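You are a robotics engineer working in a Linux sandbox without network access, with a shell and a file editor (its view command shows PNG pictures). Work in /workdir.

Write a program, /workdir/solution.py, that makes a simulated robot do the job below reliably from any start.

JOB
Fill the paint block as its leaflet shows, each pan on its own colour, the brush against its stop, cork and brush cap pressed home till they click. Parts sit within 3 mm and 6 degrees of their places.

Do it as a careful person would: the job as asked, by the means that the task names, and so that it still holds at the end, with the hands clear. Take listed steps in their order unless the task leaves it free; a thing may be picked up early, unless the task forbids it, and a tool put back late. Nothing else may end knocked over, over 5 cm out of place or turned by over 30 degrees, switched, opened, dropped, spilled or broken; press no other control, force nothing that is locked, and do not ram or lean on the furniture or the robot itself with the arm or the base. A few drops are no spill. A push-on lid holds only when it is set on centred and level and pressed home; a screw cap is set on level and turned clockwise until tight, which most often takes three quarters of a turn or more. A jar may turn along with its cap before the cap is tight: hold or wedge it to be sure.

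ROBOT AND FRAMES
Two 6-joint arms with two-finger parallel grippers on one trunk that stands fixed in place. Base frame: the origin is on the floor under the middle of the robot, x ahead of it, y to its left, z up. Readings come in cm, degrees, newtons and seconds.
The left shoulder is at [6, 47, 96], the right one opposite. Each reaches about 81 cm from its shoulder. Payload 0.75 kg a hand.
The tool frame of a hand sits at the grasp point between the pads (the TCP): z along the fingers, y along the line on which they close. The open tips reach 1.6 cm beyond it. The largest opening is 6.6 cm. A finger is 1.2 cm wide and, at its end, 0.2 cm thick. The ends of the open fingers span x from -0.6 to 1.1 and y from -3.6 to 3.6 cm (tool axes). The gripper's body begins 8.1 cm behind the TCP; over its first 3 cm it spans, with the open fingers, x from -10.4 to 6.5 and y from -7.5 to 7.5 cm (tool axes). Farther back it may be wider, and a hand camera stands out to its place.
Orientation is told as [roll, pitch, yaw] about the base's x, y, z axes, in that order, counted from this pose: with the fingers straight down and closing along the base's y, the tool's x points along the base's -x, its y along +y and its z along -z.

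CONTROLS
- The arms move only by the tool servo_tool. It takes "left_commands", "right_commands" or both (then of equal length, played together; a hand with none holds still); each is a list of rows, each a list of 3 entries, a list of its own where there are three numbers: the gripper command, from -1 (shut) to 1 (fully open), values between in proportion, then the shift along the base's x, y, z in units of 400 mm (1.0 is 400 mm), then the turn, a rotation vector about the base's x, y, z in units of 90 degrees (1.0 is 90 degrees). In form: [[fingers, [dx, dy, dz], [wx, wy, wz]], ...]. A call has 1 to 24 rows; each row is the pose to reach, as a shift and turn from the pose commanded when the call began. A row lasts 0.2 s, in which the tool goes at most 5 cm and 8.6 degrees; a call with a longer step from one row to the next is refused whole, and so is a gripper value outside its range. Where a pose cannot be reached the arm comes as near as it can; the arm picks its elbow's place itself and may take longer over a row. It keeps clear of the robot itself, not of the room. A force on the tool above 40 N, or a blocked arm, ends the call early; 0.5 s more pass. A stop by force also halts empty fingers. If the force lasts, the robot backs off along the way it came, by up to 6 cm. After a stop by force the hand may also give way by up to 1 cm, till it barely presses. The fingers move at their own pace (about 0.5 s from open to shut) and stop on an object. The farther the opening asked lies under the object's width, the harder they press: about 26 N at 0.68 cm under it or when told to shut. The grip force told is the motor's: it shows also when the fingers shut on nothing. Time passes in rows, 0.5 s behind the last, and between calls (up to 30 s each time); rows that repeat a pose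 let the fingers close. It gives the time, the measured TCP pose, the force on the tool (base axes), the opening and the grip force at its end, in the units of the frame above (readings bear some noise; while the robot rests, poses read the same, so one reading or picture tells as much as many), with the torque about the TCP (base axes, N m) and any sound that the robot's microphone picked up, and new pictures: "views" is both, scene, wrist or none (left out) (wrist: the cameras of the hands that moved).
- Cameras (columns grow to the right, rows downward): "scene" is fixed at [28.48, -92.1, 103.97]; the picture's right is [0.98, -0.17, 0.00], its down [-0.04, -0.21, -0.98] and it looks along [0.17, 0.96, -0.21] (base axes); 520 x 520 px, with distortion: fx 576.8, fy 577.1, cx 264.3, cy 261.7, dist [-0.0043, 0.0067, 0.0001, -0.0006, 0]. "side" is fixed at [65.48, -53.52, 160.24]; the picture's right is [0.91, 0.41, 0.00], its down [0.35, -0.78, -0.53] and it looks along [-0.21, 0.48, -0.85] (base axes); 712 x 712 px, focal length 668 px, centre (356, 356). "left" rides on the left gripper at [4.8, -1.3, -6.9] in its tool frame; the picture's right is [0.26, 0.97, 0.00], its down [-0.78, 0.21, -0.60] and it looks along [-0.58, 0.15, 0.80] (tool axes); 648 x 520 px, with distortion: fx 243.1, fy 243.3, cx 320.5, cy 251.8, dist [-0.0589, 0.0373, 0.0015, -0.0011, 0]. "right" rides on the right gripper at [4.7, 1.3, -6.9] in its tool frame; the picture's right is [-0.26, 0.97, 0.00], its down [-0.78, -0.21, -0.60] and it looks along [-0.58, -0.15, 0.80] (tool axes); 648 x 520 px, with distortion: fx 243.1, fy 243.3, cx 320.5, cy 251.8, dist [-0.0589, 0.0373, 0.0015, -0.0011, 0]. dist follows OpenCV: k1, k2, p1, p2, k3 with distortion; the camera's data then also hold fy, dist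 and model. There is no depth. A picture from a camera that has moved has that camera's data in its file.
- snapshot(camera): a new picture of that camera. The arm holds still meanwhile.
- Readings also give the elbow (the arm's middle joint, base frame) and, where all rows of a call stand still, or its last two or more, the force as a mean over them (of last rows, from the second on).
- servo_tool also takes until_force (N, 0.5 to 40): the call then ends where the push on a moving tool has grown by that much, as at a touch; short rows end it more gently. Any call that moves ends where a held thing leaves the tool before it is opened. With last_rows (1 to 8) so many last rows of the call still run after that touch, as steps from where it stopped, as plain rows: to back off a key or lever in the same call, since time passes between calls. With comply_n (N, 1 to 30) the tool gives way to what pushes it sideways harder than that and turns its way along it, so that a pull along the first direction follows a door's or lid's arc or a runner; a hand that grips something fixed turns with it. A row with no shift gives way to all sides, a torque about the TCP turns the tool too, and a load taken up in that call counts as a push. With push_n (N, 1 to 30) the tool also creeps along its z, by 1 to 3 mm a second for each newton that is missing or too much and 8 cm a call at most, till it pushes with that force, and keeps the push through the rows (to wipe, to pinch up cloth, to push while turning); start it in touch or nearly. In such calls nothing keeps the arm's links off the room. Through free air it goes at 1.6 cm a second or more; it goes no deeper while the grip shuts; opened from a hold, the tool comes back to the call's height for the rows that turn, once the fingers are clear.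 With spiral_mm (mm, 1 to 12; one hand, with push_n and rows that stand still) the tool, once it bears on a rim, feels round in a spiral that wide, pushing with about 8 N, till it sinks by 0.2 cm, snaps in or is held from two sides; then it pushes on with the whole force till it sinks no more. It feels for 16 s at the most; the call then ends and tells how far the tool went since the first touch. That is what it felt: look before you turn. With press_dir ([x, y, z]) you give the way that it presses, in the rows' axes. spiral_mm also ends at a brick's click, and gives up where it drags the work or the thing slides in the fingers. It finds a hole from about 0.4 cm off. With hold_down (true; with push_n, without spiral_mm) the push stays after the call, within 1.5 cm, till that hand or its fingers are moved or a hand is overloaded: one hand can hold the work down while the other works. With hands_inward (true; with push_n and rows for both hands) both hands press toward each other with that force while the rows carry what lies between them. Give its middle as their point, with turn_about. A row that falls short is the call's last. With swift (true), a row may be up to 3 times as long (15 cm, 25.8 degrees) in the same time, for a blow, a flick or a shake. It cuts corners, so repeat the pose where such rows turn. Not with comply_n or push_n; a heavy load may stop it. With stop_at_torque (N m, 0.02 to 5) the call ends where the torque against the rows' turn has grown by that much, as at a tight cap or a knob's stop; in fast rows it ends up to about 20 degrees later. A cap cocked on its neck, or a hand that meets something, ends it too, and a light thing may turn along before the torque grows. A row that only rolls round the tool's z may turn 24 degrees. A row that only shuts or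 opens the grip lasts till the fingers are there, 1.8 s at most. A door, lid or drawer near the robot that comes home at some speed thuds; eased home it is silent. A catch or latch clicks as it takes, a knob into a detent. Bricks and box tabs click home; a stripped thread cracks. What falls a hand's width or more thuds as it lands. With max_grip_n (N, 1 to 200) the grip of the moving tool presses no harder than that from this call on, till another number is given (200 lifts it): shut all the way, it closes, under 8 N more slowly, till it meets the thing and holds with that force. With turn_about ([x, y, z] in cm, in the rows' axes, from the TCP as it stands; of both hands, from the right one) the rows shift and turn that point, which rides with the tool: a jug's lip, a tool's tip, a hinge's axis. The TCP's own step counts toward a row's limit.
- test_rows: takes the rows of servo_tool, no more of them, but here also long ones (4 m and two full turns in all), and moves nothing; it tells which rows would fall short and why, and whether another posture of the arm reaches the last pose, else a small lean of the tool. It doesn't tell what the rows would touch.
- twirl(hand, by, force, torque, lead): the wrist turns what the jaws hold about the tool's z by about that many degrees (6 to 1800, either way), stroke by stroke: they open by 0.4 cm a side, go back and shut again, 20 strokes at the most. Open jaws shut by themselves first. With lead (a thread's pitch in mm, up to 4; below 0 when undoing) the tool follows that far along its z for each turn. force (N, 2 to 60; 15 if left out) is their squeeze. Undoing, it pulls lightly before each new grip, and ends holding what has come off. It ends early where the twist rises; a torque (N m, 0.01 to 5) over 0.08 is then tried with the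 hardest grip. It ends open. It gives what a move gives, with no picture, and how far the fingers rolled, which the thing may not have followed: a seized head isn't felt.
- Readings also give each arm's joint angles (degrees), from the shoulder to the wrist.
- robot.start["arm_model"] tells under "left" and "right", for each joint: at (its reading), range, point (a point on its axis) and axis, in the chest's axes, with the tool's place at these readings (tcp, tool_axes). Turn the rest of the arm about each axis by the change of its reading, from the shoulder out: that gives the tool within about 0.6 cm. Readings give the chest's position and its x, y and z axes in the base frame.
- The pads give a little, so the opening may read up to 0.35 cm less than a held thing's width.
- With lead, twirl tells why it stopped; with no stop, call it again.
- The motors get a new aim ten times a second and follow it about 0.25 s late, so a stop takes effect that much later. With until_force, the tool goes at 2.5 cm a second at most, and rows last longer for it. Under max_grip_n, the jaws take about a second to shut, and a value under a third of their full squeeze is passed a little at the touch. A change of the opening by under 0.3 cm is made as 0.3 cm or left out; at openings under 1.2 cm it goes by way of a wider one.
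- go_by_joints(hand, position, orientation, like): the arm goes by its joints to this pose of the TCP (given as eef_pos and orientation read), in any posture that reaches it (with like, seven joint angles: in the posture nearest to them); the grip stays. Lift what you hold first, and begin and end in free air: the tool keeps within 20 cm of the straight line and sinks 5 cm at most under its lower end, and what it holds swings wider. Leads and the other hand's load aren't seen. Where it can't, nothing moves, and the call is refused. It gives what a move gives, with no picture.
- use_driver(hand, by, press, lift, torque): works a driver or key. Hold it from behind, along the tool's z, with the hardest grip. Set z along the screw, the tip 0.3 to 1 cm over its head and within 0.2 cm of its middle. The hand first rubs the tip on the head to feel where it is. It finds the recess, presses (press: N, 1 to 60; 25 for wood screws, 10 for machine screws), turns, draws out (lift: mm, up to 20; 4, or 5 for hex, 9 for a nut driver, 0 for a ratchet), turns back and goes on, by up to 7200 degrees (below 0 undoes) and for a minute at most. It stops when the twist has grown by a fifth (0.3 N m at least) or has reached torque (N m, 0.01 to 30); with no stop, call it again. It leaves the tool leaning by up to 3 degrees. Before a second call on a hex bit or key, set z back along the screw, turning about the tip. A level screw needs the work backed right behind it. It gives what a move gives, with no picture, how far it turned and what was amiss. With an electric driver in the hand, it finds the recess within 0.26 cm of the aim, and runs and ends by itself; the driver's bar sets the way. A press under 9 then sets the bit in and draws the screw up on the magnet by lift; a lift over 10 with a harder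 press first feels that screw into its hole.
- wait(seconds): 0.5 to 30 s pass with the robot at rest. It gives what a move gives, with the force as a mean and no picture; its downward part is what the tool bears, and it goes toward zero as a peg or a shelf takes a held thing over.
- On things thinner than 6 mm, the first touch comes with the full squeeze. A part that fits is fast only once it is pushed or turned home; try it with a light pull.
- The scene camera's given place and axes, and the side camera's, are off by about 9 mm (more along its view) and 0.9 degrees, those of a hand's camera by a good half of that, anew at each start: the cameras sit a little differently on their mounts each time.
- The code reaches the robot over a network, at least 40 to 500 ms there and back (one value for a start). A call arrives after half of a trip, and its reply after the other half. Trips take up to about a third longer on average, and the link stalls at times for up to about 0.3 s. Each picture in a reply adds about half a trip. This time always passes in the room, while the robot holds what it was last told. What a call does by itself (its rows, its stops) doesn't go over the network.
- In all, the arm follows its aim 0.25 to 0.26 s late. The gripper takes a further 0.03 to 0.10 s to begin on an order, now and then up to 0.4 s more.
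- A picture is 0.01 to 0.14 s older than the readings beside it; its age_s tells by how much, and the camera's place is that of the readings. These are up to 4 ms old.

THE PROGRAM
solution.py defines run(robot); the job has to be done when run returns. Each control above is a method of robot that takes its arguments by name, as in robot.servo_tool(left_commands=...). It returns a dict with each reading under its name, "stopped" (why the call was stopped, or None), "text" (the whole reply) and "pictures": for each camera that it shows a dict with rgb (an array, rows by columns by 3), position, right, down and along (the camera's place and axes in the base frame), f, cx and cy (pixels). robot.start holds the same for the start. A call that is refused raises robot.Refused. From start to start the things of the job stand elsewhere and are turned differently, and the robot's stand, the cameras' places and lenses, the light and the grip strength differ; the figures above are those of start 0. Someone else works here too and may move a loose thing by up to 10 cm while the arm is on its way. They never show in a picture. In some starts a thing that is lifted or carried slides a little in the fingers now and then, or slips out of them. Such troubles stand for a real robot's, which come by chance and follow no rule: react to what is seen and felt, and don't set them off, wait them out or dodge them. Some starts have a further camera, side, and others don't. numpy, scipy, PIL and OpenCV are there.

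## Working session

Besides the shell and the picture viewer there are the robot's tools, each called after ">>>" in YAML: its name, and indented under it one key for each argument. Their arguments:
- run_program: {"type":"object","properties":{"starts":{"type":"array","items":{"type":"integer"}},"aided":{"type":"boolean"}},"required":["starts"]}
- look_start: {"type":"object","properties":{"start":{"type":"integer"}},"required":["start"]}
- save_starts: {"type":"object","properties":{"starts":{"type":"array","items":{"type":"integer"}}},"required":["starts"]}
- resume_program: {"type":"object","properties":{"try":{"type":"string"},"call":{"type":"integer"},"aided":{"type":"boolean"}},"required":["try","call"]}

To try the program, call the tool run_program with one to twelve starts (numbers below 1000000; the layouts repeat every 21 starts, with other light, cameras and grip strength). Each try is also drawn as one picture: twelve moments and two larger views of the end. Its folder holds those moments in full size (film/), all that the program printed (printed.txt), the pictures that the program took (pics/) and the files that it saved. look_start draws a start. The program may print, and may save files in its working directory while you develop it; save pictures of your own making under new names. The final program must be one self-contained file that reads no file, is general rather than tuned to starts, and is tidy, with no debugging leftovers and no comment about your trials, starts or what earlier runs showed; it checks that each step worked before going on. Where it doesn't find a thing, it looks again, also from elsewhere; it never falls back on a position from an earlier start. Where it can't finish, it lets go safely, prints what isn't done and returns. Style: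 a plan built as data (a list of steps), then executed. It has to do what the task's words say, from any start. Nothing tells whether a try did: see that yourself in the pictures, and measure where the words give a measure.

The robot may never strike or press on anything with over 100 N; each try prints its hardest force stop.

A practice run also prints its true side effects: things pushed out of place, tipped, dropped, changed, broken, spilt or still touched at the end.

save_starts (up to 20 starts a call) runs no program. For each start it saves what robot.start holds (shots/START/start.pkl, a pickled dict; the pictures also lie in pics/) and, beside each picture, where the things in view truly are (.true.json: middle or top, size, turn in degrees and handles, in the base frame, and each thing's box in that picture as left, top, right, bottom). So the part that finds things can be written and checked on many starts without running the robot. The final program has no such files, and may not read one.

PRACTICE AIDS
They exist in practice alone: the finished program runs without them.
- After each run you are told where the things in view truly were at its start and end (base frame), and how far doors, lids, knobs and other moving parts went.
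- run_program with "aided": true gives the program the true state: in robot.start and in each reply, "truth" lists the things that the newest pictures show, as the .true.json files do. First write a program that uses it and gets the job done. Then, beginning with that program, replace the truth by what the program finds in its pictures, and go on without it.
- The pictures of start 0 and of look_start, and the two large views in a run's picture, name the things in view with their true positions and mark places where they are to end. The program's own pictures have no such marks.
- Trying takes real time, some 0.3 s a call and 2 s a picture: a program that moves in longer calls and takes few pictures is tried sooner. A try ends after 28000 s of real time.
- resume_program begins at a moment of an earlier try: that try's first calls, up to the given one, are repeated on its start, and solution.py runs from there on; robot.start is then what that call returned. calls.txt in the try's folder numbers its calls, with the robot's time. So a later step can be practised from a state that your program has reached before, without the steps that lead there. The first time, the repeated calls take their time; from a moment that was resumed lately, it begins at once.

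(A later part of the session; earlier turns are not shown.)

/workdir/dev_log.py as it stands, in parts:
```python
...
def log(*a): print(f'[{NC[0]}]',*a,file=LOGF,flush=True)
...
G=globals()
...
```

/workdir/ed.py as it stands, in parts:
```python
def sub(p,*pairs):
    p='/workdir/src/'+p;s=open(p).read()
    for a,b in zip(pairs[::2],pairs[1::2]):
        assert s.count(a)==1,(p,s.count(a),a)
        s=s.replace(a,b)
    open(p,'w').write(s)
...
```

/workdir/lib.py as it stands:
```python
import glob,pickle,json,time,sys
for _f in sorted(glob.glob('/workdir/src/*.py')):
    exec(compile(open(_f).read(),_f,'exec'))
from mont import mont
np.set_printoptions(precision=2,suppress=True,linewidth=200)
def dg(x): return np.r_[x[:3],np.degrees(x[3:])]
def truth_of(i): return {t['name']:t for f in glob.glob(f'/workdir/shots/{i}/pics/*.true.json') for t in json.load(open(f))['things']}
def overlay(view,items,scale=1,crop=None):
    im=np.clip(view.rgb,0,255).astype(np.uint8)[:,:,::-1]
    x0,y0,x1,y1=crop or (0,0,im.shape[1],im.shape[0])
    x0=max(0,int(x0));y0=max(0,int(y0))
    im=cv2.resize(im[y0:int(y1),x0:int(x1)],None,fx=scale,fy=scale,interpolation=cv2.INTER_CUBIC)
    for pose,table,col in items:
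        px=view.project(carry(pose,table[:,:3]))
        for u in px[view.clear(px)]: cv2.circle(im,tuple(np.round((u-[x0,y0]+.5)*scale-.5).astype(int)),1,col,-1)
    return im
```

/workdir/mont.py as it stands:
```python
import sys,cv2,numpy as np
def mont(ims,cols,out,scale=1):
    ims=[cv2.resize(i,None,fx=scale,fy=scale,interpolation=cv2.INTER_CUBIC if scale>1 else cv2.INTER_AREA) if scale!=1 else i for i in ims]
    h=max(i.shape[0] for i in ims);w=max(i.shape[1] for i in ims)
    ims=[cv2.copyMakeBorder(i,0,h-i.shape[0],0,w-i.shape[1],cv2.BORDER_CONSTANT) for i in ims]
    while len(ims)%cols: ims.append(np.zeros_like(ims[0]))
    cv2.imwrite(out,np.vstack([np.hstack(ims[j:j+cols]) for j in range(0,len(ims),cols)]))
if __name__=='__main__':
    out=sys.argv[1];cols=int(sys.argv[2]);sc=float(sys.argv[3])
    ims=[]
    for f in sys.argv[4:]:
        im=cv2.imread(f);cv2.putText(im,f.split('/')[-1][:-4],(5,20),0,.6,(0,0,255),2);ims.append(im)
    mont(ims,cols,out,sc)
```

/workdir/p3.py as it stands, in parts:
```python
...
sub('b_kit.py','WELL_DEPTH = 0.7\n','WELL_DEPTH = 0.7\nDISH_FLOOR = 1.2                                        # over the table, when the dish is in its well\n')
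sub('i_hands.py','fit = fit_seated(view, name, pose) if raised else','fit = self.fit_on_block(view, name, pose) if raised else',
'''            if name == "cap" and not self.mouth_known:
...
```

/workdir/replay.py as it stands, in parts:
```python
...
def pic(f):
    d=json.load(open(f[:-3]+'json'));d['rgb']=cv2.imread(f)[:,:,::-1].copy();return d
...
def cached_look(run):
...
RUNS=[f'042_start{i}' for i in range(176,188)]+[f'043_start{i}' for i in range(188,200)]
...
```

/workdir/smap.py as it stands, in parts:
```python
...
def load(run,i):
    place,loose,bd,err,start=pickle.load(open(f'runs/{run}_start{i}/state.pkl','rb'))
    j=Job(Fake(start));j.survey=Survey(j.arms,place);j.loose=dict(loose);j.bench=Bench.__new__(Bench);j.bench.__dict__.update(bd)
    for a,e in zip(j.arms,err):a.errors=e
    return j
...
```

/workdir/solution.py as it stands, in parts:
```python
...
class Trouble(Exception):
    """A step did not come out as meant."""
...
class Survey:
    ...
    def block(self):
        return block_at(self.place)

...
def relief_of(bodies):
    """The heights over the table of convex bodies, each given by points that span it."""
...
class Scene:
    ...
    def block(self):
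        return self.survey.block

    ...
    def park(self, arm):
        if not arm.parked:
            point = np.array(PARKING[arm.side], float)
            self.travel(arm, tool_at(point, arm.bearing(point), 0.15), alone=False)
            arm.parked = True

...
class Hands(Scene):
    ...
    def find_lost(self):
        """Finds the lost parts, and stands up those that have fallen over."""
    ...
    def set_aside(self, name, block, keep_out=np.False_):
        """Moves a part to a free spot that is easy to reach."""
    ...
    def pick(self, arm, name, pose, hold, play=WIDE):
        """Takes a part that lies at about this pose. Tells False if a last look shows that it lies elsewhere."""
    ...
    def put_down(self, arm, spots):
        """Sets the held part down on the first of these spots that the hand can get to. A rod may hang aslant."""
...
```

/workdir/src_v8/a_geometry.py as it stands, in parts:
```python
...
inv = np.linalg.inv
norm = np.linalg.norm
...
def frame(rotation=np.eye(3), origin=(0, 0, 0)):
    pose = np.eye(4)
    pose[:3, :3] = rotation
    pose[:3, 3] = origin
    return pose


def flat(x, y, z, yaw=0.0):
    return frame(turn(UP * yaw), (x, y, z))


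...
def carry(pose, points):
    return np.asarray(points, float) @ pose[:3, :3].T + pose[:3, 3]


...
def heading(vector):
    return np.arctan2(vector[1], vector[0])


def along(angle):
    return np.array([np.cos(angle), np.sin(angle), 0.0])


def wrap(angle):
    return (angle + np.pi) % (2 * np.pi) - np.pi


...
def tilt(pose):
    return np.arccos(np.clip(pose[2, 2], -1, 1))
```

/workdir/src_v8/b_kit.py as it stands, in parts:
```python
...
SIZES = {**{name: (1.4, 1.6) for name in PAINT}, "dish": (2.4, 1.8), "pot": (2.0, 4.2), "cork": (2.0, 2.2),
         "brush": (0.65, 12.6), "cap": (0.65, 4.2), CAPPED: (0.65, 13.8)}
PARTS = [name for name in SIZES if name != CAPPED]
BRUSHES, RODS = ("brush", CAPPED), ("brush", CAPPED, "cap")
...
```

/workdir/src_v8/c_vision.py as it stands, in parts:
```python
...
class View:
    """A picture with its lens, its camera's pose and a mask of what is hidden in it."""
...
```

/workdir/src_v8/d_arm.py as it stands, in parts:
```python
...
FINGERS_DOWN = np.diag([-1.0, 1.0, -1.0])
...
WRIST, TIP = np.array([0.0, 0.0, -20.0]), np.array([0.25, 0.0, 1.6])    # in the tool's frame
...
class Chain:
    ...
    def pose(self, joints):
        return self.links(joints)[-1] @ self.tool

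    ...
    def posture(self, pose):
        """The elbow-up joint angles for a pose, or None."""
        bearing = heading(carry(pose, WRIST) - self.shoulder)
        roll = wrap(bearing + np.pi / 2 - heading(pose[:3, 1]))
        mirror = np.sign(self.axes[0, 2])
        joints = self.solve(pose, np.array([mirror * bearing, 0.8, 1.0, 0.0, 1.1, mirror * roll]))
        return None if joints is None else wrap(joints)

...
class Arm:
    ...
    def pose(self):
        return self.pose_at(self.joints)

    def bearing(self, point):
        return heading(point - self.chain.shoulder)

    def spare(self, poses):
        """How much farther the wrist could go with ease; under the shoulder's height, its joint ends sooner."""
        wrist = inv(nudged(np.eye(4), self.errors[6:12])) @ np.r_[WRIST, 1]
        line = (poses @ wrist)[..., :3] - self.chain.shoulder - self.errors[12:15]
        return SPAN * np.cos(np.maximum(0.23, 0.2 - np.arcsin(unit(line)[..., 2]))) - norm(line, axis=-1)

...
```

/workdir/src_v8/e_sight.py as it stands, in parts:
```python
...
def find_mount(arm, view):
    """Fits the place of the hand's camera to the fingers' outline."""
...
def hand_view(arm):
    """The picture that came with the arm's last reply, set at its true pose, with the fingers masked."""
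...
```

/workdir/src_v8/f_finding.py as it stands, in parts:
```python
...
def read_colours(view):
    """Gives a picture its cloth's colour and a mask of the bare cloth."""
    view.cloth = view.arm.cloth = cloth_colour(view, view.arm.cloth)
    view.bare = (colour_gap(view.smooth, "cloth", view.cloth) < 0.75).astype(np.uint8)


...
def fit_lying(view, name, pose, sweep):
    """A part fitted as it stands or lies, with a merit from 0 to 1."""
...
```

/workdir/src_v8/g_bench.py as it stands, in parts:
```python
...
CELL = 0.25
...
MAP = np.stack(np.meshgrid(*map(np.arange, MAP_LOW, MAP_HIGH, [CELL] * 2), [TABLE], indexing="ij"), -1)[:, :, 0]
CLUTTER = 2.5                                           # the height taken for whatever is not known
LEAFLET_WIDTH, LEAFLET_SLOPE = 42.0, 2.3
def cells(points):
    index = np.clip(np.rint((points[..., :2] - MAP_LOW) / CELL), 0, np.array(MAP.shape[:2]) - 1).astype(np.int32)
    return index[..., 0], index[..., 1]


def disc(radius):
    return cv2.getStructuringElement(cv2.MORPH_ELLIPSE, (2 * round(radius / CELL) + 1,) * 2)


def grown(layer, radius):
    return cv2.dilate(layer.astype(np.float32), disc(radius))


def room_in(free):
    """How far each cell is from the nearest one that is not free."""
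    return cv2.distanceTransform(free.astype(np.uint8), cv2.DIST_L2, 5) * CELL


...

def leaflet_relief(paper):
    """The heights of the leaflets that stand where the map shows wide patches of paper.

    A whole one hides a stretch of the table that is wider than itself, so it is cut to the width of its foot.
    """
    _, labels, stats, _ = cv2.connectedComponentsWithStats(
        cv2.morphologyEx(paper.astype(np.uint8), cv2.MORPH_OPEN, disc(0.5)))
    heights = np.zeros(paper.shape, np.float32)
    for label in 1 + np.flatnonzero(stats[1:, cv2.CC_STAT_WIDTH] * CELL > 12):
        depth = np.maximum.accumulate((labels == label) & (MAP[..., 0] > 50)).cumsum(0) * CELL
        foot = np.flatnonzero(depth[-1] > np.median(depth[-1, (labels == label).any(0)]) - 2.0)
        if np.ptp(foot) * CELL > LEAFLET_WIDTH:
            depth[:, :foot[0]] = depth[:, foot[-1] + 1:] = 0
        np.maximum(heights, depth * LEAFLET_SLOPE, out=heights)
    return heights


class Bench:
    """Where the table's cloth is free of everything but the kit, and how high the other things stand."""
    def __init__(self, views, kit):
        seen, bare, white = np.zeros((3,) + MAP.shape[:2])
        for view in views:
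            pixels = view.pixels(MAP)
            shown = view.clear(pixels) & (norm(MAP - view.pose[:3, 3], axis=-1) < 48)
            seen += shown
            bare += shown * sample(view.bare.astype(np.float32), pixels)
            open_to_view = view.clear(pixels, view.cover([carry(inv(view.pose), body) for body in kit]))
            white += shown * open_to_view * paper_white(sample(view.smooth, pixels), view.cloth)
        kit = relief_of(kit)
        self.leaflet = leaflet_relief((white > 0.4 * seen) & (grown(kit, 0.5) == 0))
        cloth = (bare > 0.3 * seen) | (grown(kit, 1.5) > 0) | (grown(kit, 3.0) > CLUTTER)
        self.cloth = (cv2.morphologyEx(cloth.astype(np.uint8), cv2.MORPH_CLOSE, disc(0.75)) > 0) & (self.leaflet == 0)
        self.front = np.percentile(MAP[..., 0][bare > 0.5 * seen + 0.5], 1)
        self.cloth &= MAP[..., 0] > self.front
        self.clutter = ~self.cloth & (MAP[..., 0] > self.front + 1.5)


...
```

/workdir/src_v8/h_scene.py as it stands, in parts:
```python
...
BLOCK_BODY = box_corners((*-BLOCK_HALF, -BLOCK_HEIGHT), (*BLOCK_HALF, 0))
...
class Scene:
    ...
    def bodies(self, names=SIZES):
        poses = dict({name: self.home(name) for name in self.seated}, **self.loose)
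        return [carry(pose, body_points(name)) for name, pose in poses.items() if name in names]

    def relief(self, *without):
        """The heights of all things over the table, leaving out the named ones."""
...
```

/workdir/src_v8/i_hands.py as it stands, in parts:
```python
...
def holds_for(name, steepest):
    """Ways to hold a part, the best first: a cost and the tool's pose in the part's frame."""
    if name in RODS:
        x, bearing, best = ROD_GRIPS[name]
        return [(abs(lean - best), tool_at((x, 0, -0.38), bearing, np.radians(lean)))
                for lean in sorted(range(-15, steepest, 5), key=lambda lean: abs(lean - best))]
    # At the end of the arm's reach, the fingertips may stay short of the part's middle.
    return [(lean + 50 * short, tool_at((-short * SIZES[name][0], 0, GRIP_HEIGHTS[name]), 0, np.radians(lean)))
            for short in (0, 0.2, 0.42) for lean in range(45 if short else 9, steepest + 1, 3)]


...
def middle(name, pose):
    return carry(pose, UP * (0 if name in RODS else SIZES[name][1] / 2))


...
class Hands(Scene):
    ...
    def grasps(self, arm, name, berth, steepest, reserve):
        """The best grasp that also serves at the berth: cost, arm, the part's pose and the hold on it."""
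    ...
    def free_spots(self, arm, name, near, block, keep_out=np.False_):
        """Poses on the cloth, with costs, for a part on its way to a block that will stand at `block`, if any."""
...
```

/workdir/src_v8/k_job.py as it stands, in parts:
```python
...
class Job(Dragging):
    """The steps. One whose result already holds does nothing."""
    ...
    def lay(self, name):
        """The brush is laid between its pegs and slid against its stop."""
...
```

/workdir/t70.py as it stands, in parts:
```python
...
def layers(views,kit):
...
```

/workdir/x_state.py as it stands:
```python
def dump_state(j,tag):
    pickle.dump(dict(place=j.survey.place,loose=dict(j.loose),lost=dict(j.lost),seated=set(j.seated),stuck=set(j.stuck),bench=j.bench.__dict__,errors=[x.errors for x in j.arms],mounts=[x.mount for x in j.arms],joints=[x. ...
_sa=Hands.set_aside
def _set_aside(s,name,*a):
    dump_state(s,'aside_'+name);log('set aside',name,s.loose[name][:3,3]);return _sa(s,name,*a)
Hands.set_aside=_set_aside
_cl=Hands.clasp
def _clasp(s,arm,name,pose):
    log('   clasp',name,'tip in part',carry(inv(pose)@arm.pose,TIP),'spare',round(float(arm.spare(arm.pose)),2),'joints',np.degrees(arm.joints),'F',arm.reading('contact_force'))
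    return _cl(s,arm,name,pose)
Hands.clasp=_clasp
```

View /tmp/lay.png

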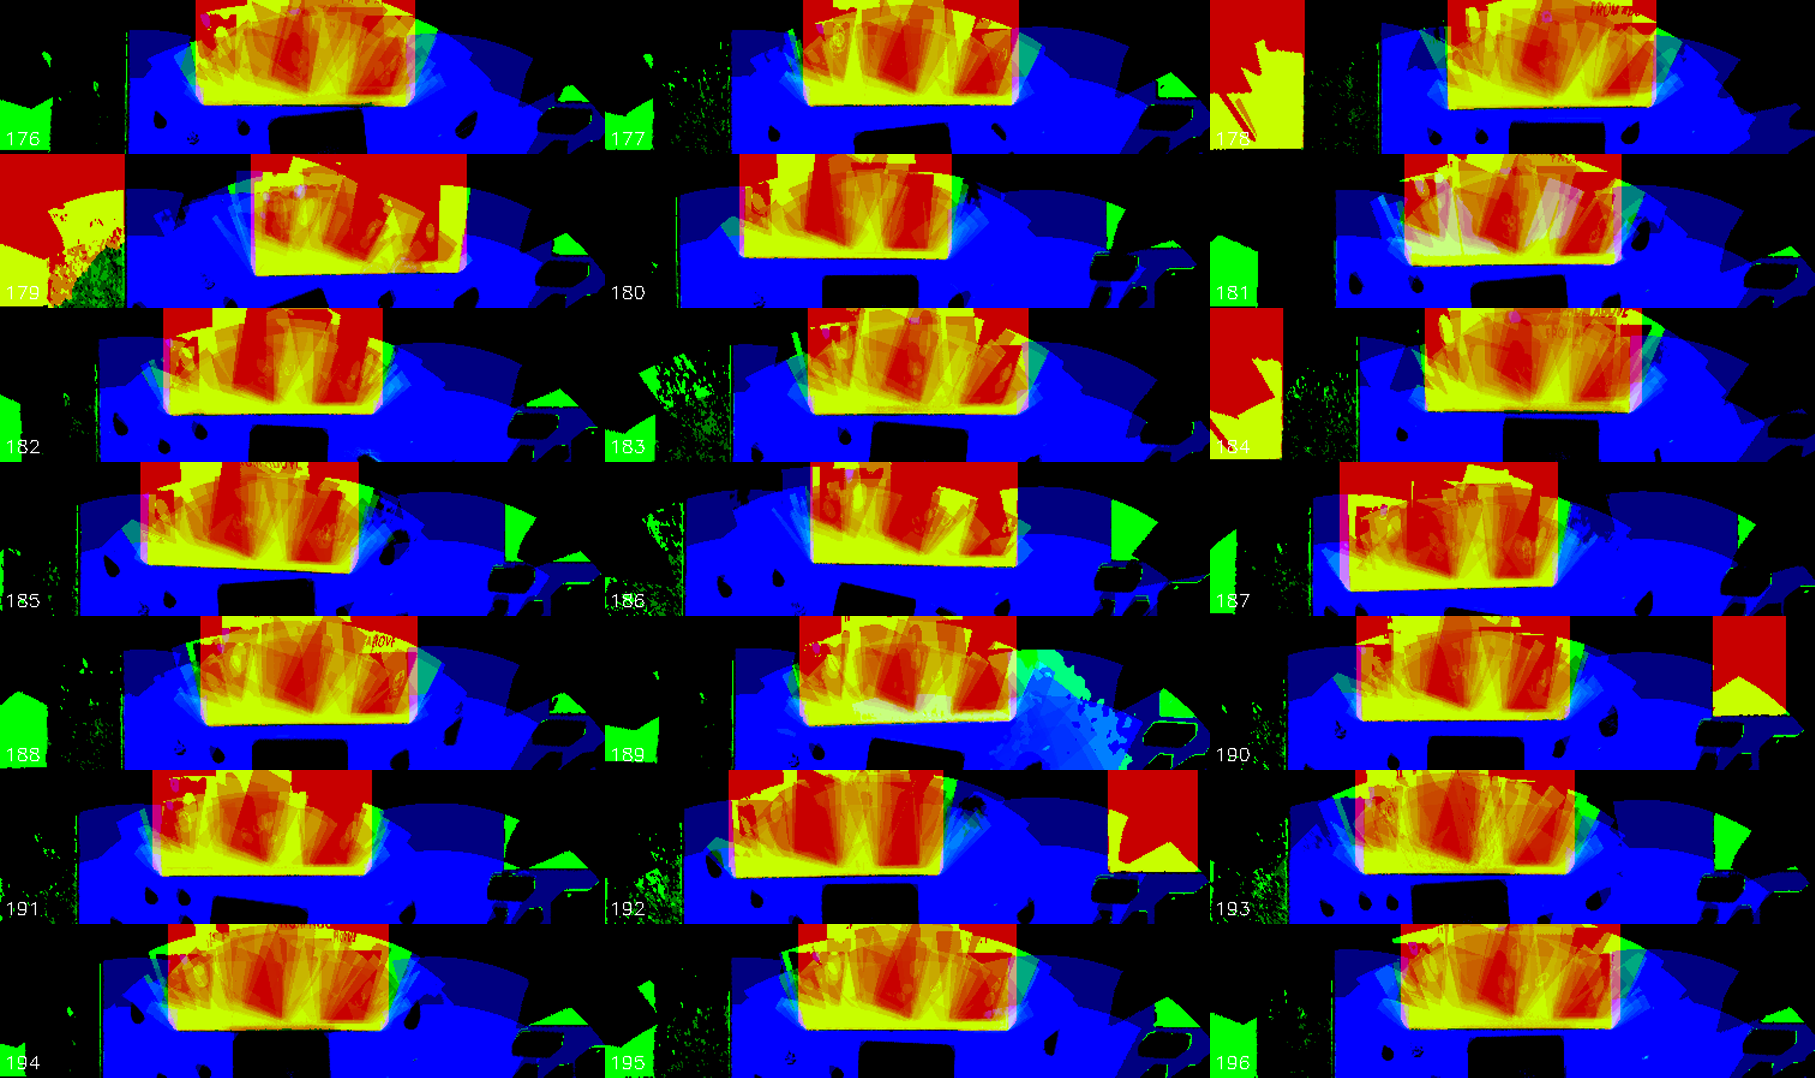

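```bash
cd /workdir && cat > t72.py <<'EOF'
from lib import *
L=pickle.load(open('my/layers.pkl','rb'));Y=MAP[0,:,1]
for run,(seen,bare,white,kit) in L.items():
    paper=(white>.4*seen)&(grown(kit,.5)==0)
    _,labels,stats,_=cv2.connectedComponentsWithStats(cv2.morphologyEx(paper.astype(np.uint8),cv2.MORPH_OPEN,disc(.5)))
    for label in 1+np.flatnonzero(stats[1:,cv2.CC_STAT_WIDTH]*CELL>30):
        depth=np.maximum.accumulate((labels==label)&(MAP[...,0]>50)).cumsum(0)*CELL
        foot=np.flatnonzero(depth[-1]>np.median(depth[-1,(labels==label).any(0)])-2.)
        band=(depth>.5)&(depth<5);c=(bare*band).sum(0)/np.maximum(band.sum(0),1)
        n=172;ks=range(foot[0],max(foot[-1]+2-n,foot[0]+1));k=min(ks,key=lambda k:c[k:k+n].sum())
        inner=foot[c[foot]<.5]
        print(run,'foot',Y[foot[0]],Y[foot[-1]],np.ptp(foot)*CELL,'| no cloth',Y[inner[0]],Y[inner[-1]],np.ptp(inner)*CELL,'| window',Y[k],Y[k+n-1],c[foot[:10]].round(1),c[foot[-10:]].round(1))
EOF
python t72.py
```

```text
042_start176 foot -30.5 15.0 45.5 | no cloth -28.5 13.25 41.75 | window -29.25 13.5 [2.  2.1 1.9 1.7 1.1 0.8 0.9 0.7 0.  0. ] [0.  0.  0.  0.6 1.3 1.5 1.8 1.7 1.6 1.7]
042_start177 foot -30.25 14.5 44.75 | no cloth -28.75 13.25 42.0 | window -28.75 14.0 [2.1 2.  2.  2.  2.  1.8 0.1 0.  0.  0. ] [0.  0.  0.  0.  0.4 0.9 1.  1.4 2.  1.9]
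042_start178 foot -37.0 6.25 43.25 | no cloth -36.0 6.25 42.25 | window -36.5 6.25 [1.7 1.9 2.  1.6 0.1 0.  0.  0.  0.  0. ] [0.  0.  0.  0.  0.  0.  0.  0.  0.  0.5]
042_start179 foot -41.25 3.5 44.75 | no cloth -39.75 2.5 42.25 | window -40.25 2.5 [2.  2.  2.  1.9 1.5 0.8 0.  0.  0.  0. ] [0.  0.  0.  0.  0.  0.  3.1 4.9 5.  5. ]
042_start180 foot -16.25 27.75 44.0 | no cloth -15.5 26.75 42.25 | window -16.0 26.75 [2.  1.8 1.4 0.4 0.  0.  0.  0.  0.  0. ] [0.  0.  0.  0.  0.  0.  1.9 1.9 1.9 1.8]
042_start181 foot -29.75 15.25 45.0 | no cloth -27.75 3.5 31.25 | window -28.25 14.5 [3.6 3.5 3.2 2.9 2.8 2.3 0.8 0.6 0.5 0.4] [0.5 0.5 0.5 0.6 1.3 1.5 1.8 2.3 2.5 2.6]
042_start182 foot -23.75 21.75 45.5 | no cloth -22.25 20.25 42.5 | window -22.25 20.5 [2.  1.4 1.3 1.1 0.8 0.7 0.5 0.5 0.  0. ] [0.  0.  0.  0.  0.7 1.7 2.1 2.3 2.4 2.6]
042_start183 foot -32.25 13.5 45.75 | no cloth -29.75 12.25 42.0 | window -30.25 12.5 [2.2 1.8 1.7 1.4 1.3 1.1 1.  1.  1.  0.9] [0.  0.  0.  0.  0.4 0.9 1.2 1.6 1.5 1.3]
042_start184 foot -34.0 11.0 45.0 | no cloth -31.5 10.75 42.25 | window -31.75 11.0 [3.1 3.  2.9 2.7 2.5 2.4 2.2 2.1 2.  2. ] [0.  0.  0.  0.  0.  0.  0.  0.2 0.3 1.2]
042_start185 foot -18.75 26.5 45.25 | no cloth -17.0 25.0 42.0 | window -17.5 25.25 [2.5 2.7 2.7 2.4 1.9 1.5 1.  0.3 0.  0. ] [0.  0.  0.  0.  1.7 1.9 1.9 1.8 1.8 1.7]
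042_start186 foot -30.0 13.0 43.0 | no cloth -29.75 12.25 42.0 | window -30.0 12.75 [2.  0.4 0.  0.  0.  0.  0.  0.  0.  0. ] [0.  0.  0.  0.  0.  0.  0.  1.6 2.3 2.8]
042_start187 foot -16.5 28.75 45.25 | no cloth -15.25 26.5 41.75 | window -16.0 26.75 [3.4 2.6 1.7 1.  0.6 0.  0.  0.  0.  0. ] [0.  0.6 2.  2.  2.  2.  2.  2.  2.  2. ]
043_start188 foot -31.0 14.0 45.0 | no cloth -29.25 12.75 42.0 | window -29.5 13.25 [2.  2.  2.  2.  2.  2.  1.7 0.  0.  0. ] [0.  0.  0.  0.  0.5 1.  1.2 1.8 2.3 2.1]
043_start189 foot -29.75 15.25 45.0 | no cloth -28.0 13.75 41.75 | window -28.5 14.25 [1.9 1.9 1.9 1.9 2.  1.7 0.9 0.2 0.2 0.2] [0.  0.  0.3 0.4 0.8 1.3 1.8 1.6 1.8 1.9]
043_start190 foot -19.0 25.25 44.25 | no cloth -18.0 24.0 42.0 | window -18.75 24.0 [0.9 0.7 0.6 0.7 0.3 0.  0.1 0.1 0.2 0. ] [0.  0.  0.  0.  0.  0.8 2.  2.  2.  2. ]
043_start191 foot -21.5 24.0 45.5 | no cloth -20.25 22.0 42.25 | window -20.5 22.25 [1.3 1.2 1.3 1.  0.5 0.5 0.2 0.  0.  0. ] [0.  0.  0.8 1.9 1.8 1.8 1.9 2.  2.3 2.3]
043_start192 foot -14.5 30.0 44.5 | no cloth -13.75 28.5 42.25 | window -14.0 28.75 [2.5 2.1 1.1 0.  0.  0.  0.  0.  0.  0. ] [0.  0.  0.  0.  0.8 2.  2.  2.  1.8 1.8]
043_start193 foot -20.0 25.5 45.5 | no cloth -18.0 23.5 41.5 | window -19.0 23.75 [1.5 1.8 1.7 1.8 1.4 1.1 1.  0.8 0.  0. ] [0.  0.  0.5 2.  2.  2.  2.1 2.1 2.2 2.2]
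043_start194 foot -25.0 20.75 45.75 | no cloth -24.0 18.75 42.75 | window -24.0 18.75 [1.1 1.4 1.2 0.8 0.4 0.4 0.3 0.1 0.  0. ] [0.  0.  0.8 0.9 1.1 1.3 1.3 1.3 1.3 1.1]
043_start195 foot -29.75 15.5 45.25 | no cloth -27.5 14.5 42.0 | window -28.0 14.75 [1.9 2.1 1.9 1.9 1.9 2.  1.7 0.6 0.9 0.4] [0.  0.  0.  0.1 0.1 0.2 0.7 1.4 1.5 1.7]
043_start196 foot -29.5 16.0 45.5 | no cloth -27.5 14.25 41.75 | window -27.75 15.0 [2.3 2.2 2.3 2.1 2.  2.  2.  1.  0.  0. ] [0.  0.  0.  0.6 1.1 1.4 1.8 2.1 2.2 2.1]
043_start197 foot -30.25 14.75 45.0 | no cloth -28.5 13.5 42.0 | window -28.5 14.25 [2.2 2.1 2.  1.9 2.  2.  1.4 0.  0.  0. ] [0.  0.  0.  0.  0.4 0.8 1.  1.3 1.7 1.4]
043_start198 foot -30.25 14.25 44.5 | no cloth -28.75 13.25 42.0 | window -29.0 13.75 [2.  2.  2.  2.  2.  1.5 0.  0.  0.  0. ] [0.  0.  0.  0.  0.  0.3 0.8 0.9 1.5 1.8]
043_start199 foot -37.5 6.5 44.0 | no cloth -35.75 6.5 42.25 | window -36.25 6.5 [2.2 2.  2.  2.  2.  2.  0.6 0.  0.  0. ] [0.  0.  0.  0.  0.  0.  0.  0.  0.  0.3]
```

```bash
cd /workdir && python - <<'EOF'
from ed import sub
sub('g_bench.py','''def leaflet_relief(paper):
    """The heights of the leaflets that stand where the map shows wide patches of paper.

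    A whole one hides a stretch of the table that is wider than itself, so it is cut to the width of its foot.
    """''','''def leaflet_relief(paper, bare):
    """The heights of the leaflets that stand where the map shows wide patches of paper.

    A whole one hides more of the table than it covers, so it is cut to its width, where least cloth was seen `bare`.
    """''',
'''        if np.ptp(foot) * CELL > LEAFLET_WIDTH:
            depth[:, :foot[0]] = depth[:, foot[-1] + 1:] = 0
''','''        width = round(LEAFLET_WIDTH / CELL) + 3
        if np.ptp(foot) * CELL > LEAFLET_WIDTH:
            cloth = (bare * (depth > 0.5) * (depth < 5)).sum(0)
            first = min(range(foot[0], max(foot[-1] + 1 - width, foot[0]) + 1), key=lambda k: cloth[k:k + width].sum())
            depth[:, :first] = depth[:, first + width:] = 0
''',
'leaflet_relief((white > 0.4 * seen) & (grown(kit, 0.5) == 0))','leaflet_relief((white > 0.4 * seen) & (grown(kit, 0.5) == 0), bare)')
EOF
cat > t73.py <<'EOF'
from replay import *
j,views=cached_look('043_start194');arm=j.left
m,_=find_mount(arm,View(pic('runs/043_start194/pics/002_left.png')));arm.mount=m
P={}
for n,w in (('094',4.4),('095',4.4),('102',4.4),('170',6.6),('174',6.6)):
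    p=pic(f'runs/043_start194/pics/{n}_left.png');arm.reply=dict(arm.reply,pictures={'left':p},left_grip_width=w);arm.joints=arm.chain.posture(View(p).pose@inv(arm.drawn_mount))
    v=hand_view(arm);arm.cloth=views[0].cloth;read_colours(v)
    f=max((fit_lying(v,'orange',flat(x,y,74,0),1.2) for x,y in((72.5,21.5),(73.5,20.3))),key=lambda f:f.merit);P[n]=f.world[:3,3]
    T=v.tool;print(n,f.world[:3,3],round(f.merit,2),'tip',carry(T,TIP),'lean',np.degrees(tilt(T@frame(FINGERS_DOWN))).round(),'swerve',np.degrees(wrap(heading(T[:3,2])-arm.bearing(f.world[:3,3]))).round())
j.bench=Bench(views,[carry(j.block,BLOCK_BODY)]+j.bodies(set(PARTS)-{'brush'}));j.survey.place=np.array([45.54,-1.17,np.radians(-89.3)]);del j.loose['red']
for n in('094','102'):
  for stuck in (0,1):
    p=P[n];j.loose['orange']=flat(*p,0);j.stuck={'orange'} if stuck else set();rel=j.relief('orange')
    for cost,spot in j.free_spots(arm,'orange',p,j.block):
        g=j.grasps(arm,'orange',(spot,rel,.5),54,-.8);print(n,stuck,g[0],None if g[2] is None else (np.degrees(wrap(heading(g[2][:3,0])-arm.bearing(p))).round(),carry(g[3],TIP),np.degrees(tilt(g[3]@frame(FINGERS_DOWN))).round(),arm.spare(g[2]@g[3])));break
EOF
python t73.py
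```

```text
094 [71.7  21.57 74.  ] 0.8 tip [72.   27.08 77.77] lean 30.0 swerve 4.0
095 [71.68 21.48 74.04] 0.73 tip [71.29 22.17 77.76] lean 48.0 swerve -30.0
102 [73.49 20.07 74.02] 0.4 tip [71.4  22.3  78.04] lean 48.0 swerve -29.0
170 [73.48 20.11 74.02] 0.34 tip [71.94 22.12 77.13] lean 50.0 swerve -30.0
174 [73.47 20.08 74.04] 0.35 tip [72.27 22.06 77.44] lean 45.0 swerve -30.0
094 0 57.0 (np.float64(-30.0), array([0.  , 0.  , 0.95]), np.float64(51.0), np.float64(0.4800401640233005))
094 1 45.0 (np.float64(-20.0), array([0.  , 0.  , 0.95]), np.float64(39.0), np.float64(0.3293814406591551))
102 0 inf None
102 1 inf None
```

```bash
cd /workdir && cat > t74.py <<'EOF'
from replay import *
import collections
L=pickle.load(open('my/layers.pkl','rb'));rng=np.random.default_rng(1)
src=open('src_v8/g_bench.py').read();G=dict(globals());exec(src,G);old_relief=G['leaflet_relief']
def choice(j,name):
    p=j.loose[name][:3,3];best=(np.inf,)
    for arm in j.arms:
        if norm(p-arm.chain.shoulder)<82:
            for cost,spot in j.free_spots(arm,name,p,j.block):
                g=j.grasps(arm,name,(spot,j.relief(name),.5),54,-.8);best=min(best,g,key=lambda g:g[0]);break
    if best[0]==np.inf:return 'none'
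    return 'short' if carry(best[3],TIP)[0]<-.1 else 'full'
if __name__=='__main__':
  out=[]
  for run in RUNS[:21][int(sys.argv[1])::2]:
    j,views=cached_look(run);j.bench=Bench(views,[carry(j.block,BLOCK_BODY)]+j.bodies(set(PARTS)-{'brush'}));del views
    seen,bare,white,kit=L[run];new=j.bench.leaflet;old=old_relief((white>.4*seen)&(grown(kit,.5)==0))
    j.survey.place=np.array([45.5,0,-np.pi/2]);start=dict(j.loose);room=room_in(new==0)
    cand=[n for n in start if n not in RODS and start[n][0,3]>56];k=0
    for _ in range(3000):
        n=cand[rng.integers(len(cand))];r=rng.uniform(4,10);a=rng.uniform(0,7);p=start[n][:3,3]+r*along(a)
        gapl=room[cells(p)]-SIZES[n][0];d=min(norm((p-x.chain.shoulder)[:2]) for x in j.arms)
        if not .8<gapl<3.5 or d>72 or any(norm(p-q[:3,3])<5.5 for m,q in start.items() if m!=n):continue
        j.loose=dict(start);j.loose[n]=flat(*p,0);res=[]
        for lf,st in((old,0),(new,0),(new,1)):
            j.bench.leaflet=lf;j.stuck={n} if st else set();res.append(choice(j,n))
        print(run[-3:],n,p[:2].round(1),'gap %.1f dist %.1f'%(gapl,d),res,flush=True);k+=1
        if k==10:break
EOF
(OMP_NUM_THREADS=1 python t74.py 0 > /tmp/c0.txt & OMP_NUM_THREADS=1 python t74.py 1 > /tmp/c1.txt; wait); cat /tmp/c0.txt /tmp/c1.txt | sed 's/.*\(\[.[a-z]*., .*\)/\1/' | sort | uniq -c; cat /tmp/c0.txt /tmp/c1.txt | grep -v "'full', 'full'\]"
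```

```text
    201 ['full', 'full', 'full']
      2 ['none', 'full', 'full']
      1 ['short', 'full', 'full']
      5 ['short', 'short', 'full']
      1 ['short', 'short', 'short']
182 black [72.1 22.4] gap 0.9 dist 70.5 ['short', 'short', 'full']
182 black [72.3 23.3] gap 1.6 dist 70.4 ['short', 'short', 'full']
194 cork [ 74.8 -27.2] gap 1.5 dist 71.6 ['short', 'short', 'short']
194 orange [72.3 21.4] gap 1.4 dist 71.0 ['short', 'short', 'full']
194 cork [ 75.2 -28.1] gap 2.2 dist 71.7 ['short', 'short', 'full']
193 cork [ 73.4 -22.3] gap 1.5 dist 71.8 ['short', 'short', 'full']
```

```bash
cd /workdir && python - <<'EOF'
from ed import sub
sub('g_bench.py','''        cloth = (bare > 0.3 * seen) | (grown(kit, 1.5) > 0) | (grown(kit, 3.0) > CLUTTER)
''','''        enough = np.where(grown(self.leaflet, 4.0) > 0, 0.5, 0.3 * seen)     # few pictures see past a leaflet
        cloth = (bare > enough) | (grown(kit, 1.5) > 0) | (grown(kit, 3.0) > CLUTTER)
''')
sub('i_hands.py','''    # At the end of the arm's reach, the fingertips may stay short of the part's middle.
    return [(lean + 50 * short,''','''    # As a last resort at the end of the arm's reach, the fingertips may stay short of the part's middle.
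    return [(lean + 200 * short,''')
EOF
sed -i 's/for lf,st in((old,0),(new,0),(new,1))/for lf,st in((new,0),(new,1))/' t74.py
(OMP_NUM_THREADS=1 python t74.py 0 > /tmp/c0.txt & OMP_NUM_THREADS=1 python t74.py 1 > /tmp/c1.txt; wait); cat /tmp/c0.txt /tmp/c1.txt | sed 's/.*\(\[.[a-z]*., .*\)/\1/' | sort | uniq -c; cat /tmp/c0.txt /tmp/c1.txt | grep -v "'full', 'full'\]"
cat > t75.py <<'EOF'
from replay import *
ims=[]
for run in RUNS[:21]:
    j,views=cached_look(run);b=Bench(views,[carry(j.block,BLOCK_BODY)]+j.bodies(set(PARTS)-{'brush'}))
    im=np.zeros(MAP.shape[:2]+(3,),np.uint8);im[b.cloth]=(200,180,160);im[b.clutter]=(60,60,200);im[b.leaflet>0]=255
    im=im[130:][::-1,::-1].copy();cv2.putText(im,run[-3:],(3,150),0,.5,(0,0,0));ims.append(im)
mont(ims,3,'/tmp/lay.png',1.2)
EOF
python t75.py
```

```text
    210 ['full', 'full']
```

View /tmp/lay.png

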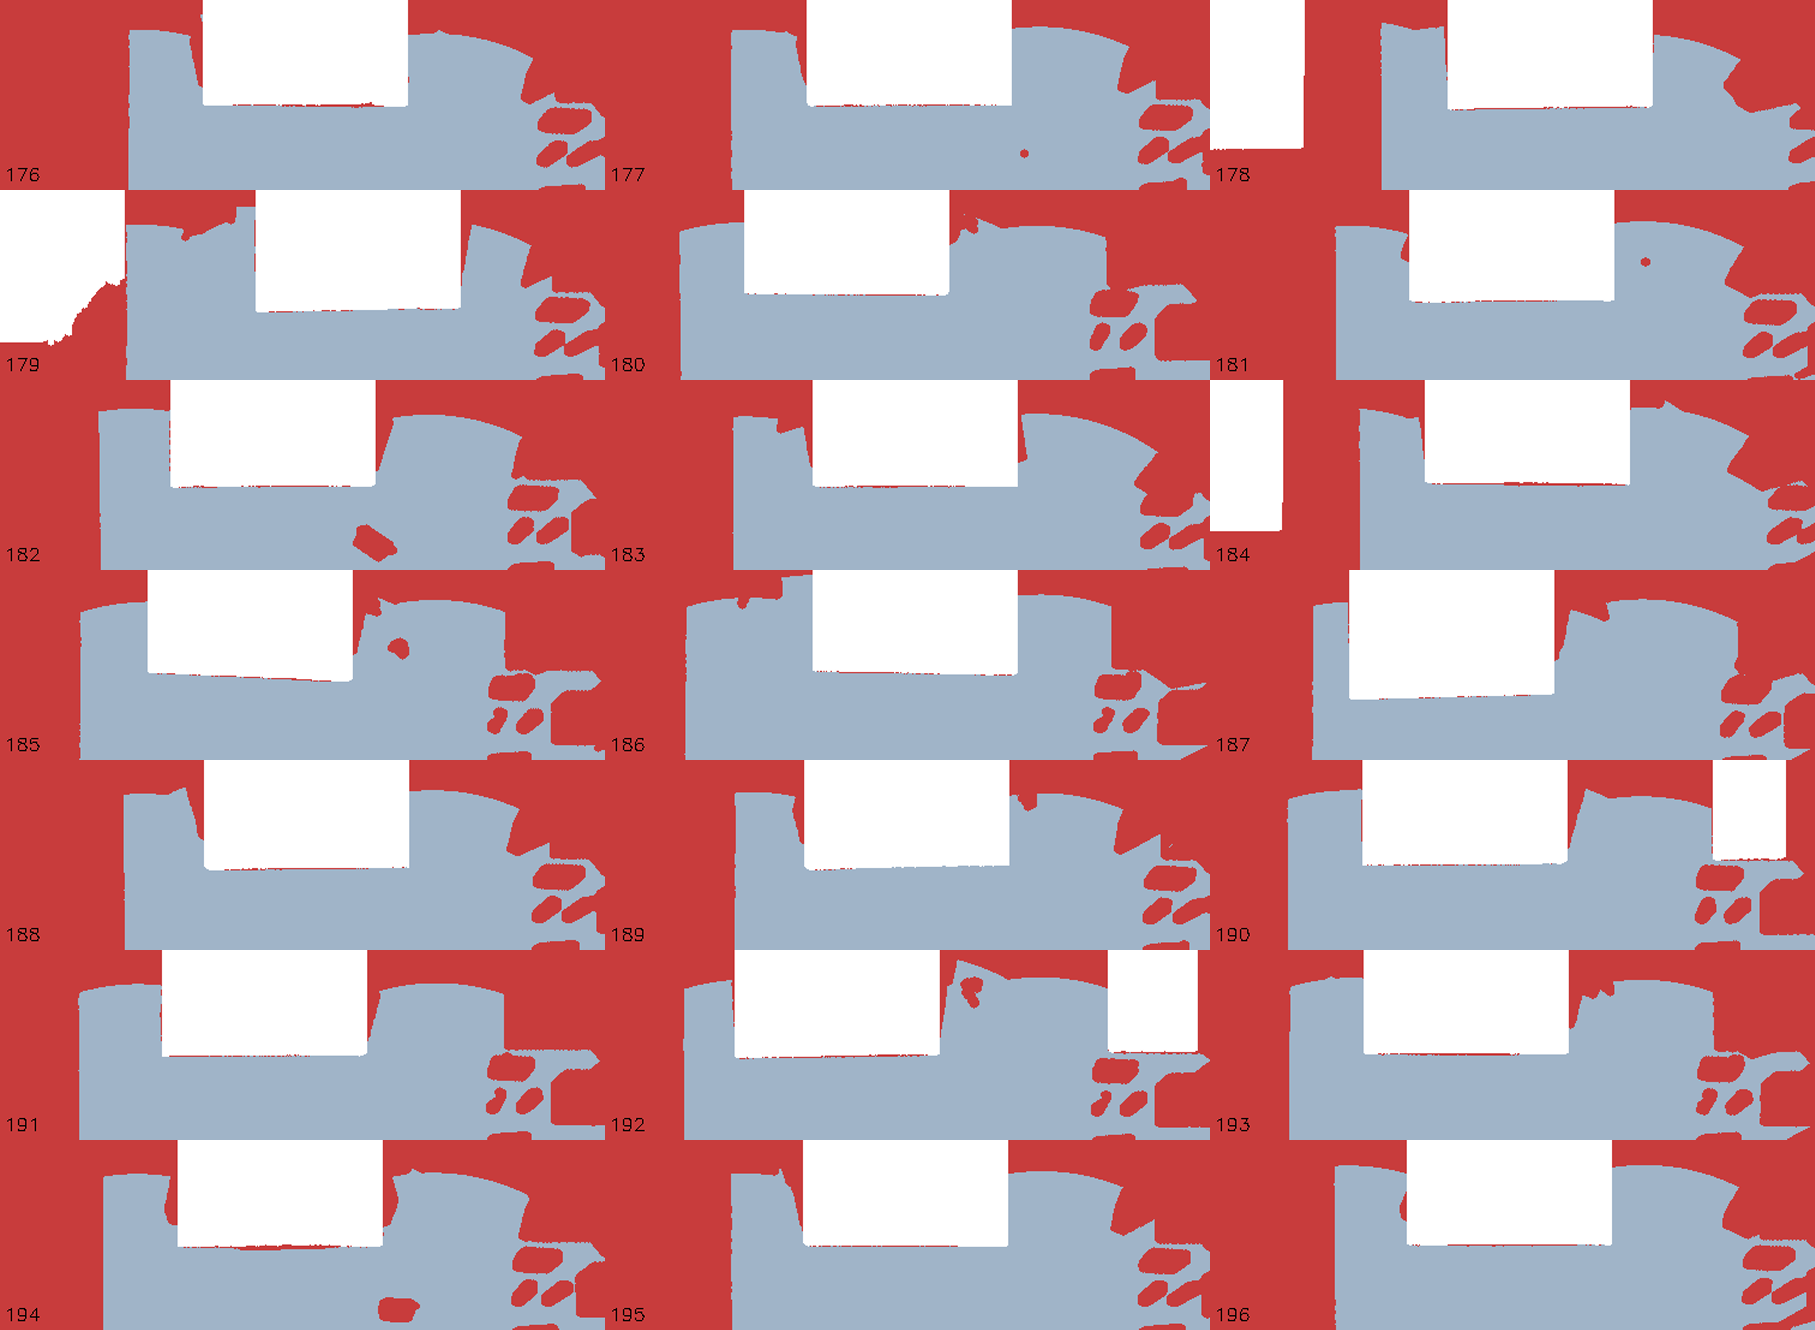

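```bash
cd /workdir && cat > x_leaf.py <<'EOF'
RNG=np.random.default_rng(3)
def tight(job,name,side):
    arm=getattr(job,side);rel=job.relief(name);room=room_in(job.bench.leaflet==0);others=room_in(relief_of(job.bodies(set(SIZES)-{name}))==0)
    g=room-SIZES[name][0];d=norm((MAP-arm.chain.shoulder)[...,:2],axis=-1);mid=job.block[1,3]
    ok=(g>.8)&(g<1.8)&(d<71.8)&(others>4.5)&(rel==0)&(abs(MAP[...,1]-mid)<36)&(grown(job.relief()*0+relief_of([carry(job.block,BLOCK_BODY)]),4)==0)
    ok&=d>d[ok].max()-2.5
    P=MAP[ok]
    for k in RNG.permutation(len(P))[:25]:
        spot=flat(*P[k],arm.bearing(P[k]))
        c,_,pose,hold=job.grasps(arm,name,(spot,rel,-.3),54,-.8)
        if c<np.inf and carry(hold,TIP)[0]>-.1:break
    else:
        print('no tight spot',name);return
    if not job.pick(arm,name,pose,hold):raise Trouble('harness pick')
    job.put_down(arm,[spot]);job.find_lost();p=job.loose[name][:3,3].copy();job.park(arm)
    log('TIGHT',name,p)
    for n in range(4):
        job.set_aside(name,None);job.find_lost()
        if norm(job.loose[name][:3,3]-p)>2.5:break
    print(f'tight {name} at {p[:2].round(1)} gap {g[cells(p)]:.1f} dist {d[cells(p)]:.1f}: back at {job.loose[name][:2,3].round(1)} after {n+1}')
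DONE=set()
def once(job,k,*a):
    if k not in DONE:DONE.add(k);tight(job,*a)
PLAN=[PLAN[0]]+[(f'tight {n} {k}',once,(k,n),n,s) for k in range(2) for n,s in(('orange','left'),('cork','right'))]
Job.undone=lambda s:[]
EOF
python build.py dev_log.py x_state.py x_leaf.py && grep -n "def withdraw" -A14 src/k_job.py
```

```text
275:    def withdraw(self):
276-        """Leaves the hands empty and clear of the table."""
277-        for arm in self.arms:
278-            self.empty(arm)
279-        for arm in self.arms:
280-            self.park(arm)
281-
282-    def undone(self):
283-        """The names of the parts that are not home."""
284-        home = self.seated | set(RODS if self.capped and CAPPED in self.seated else ())
285-        return [name for name in PARTS if name not in home]
```

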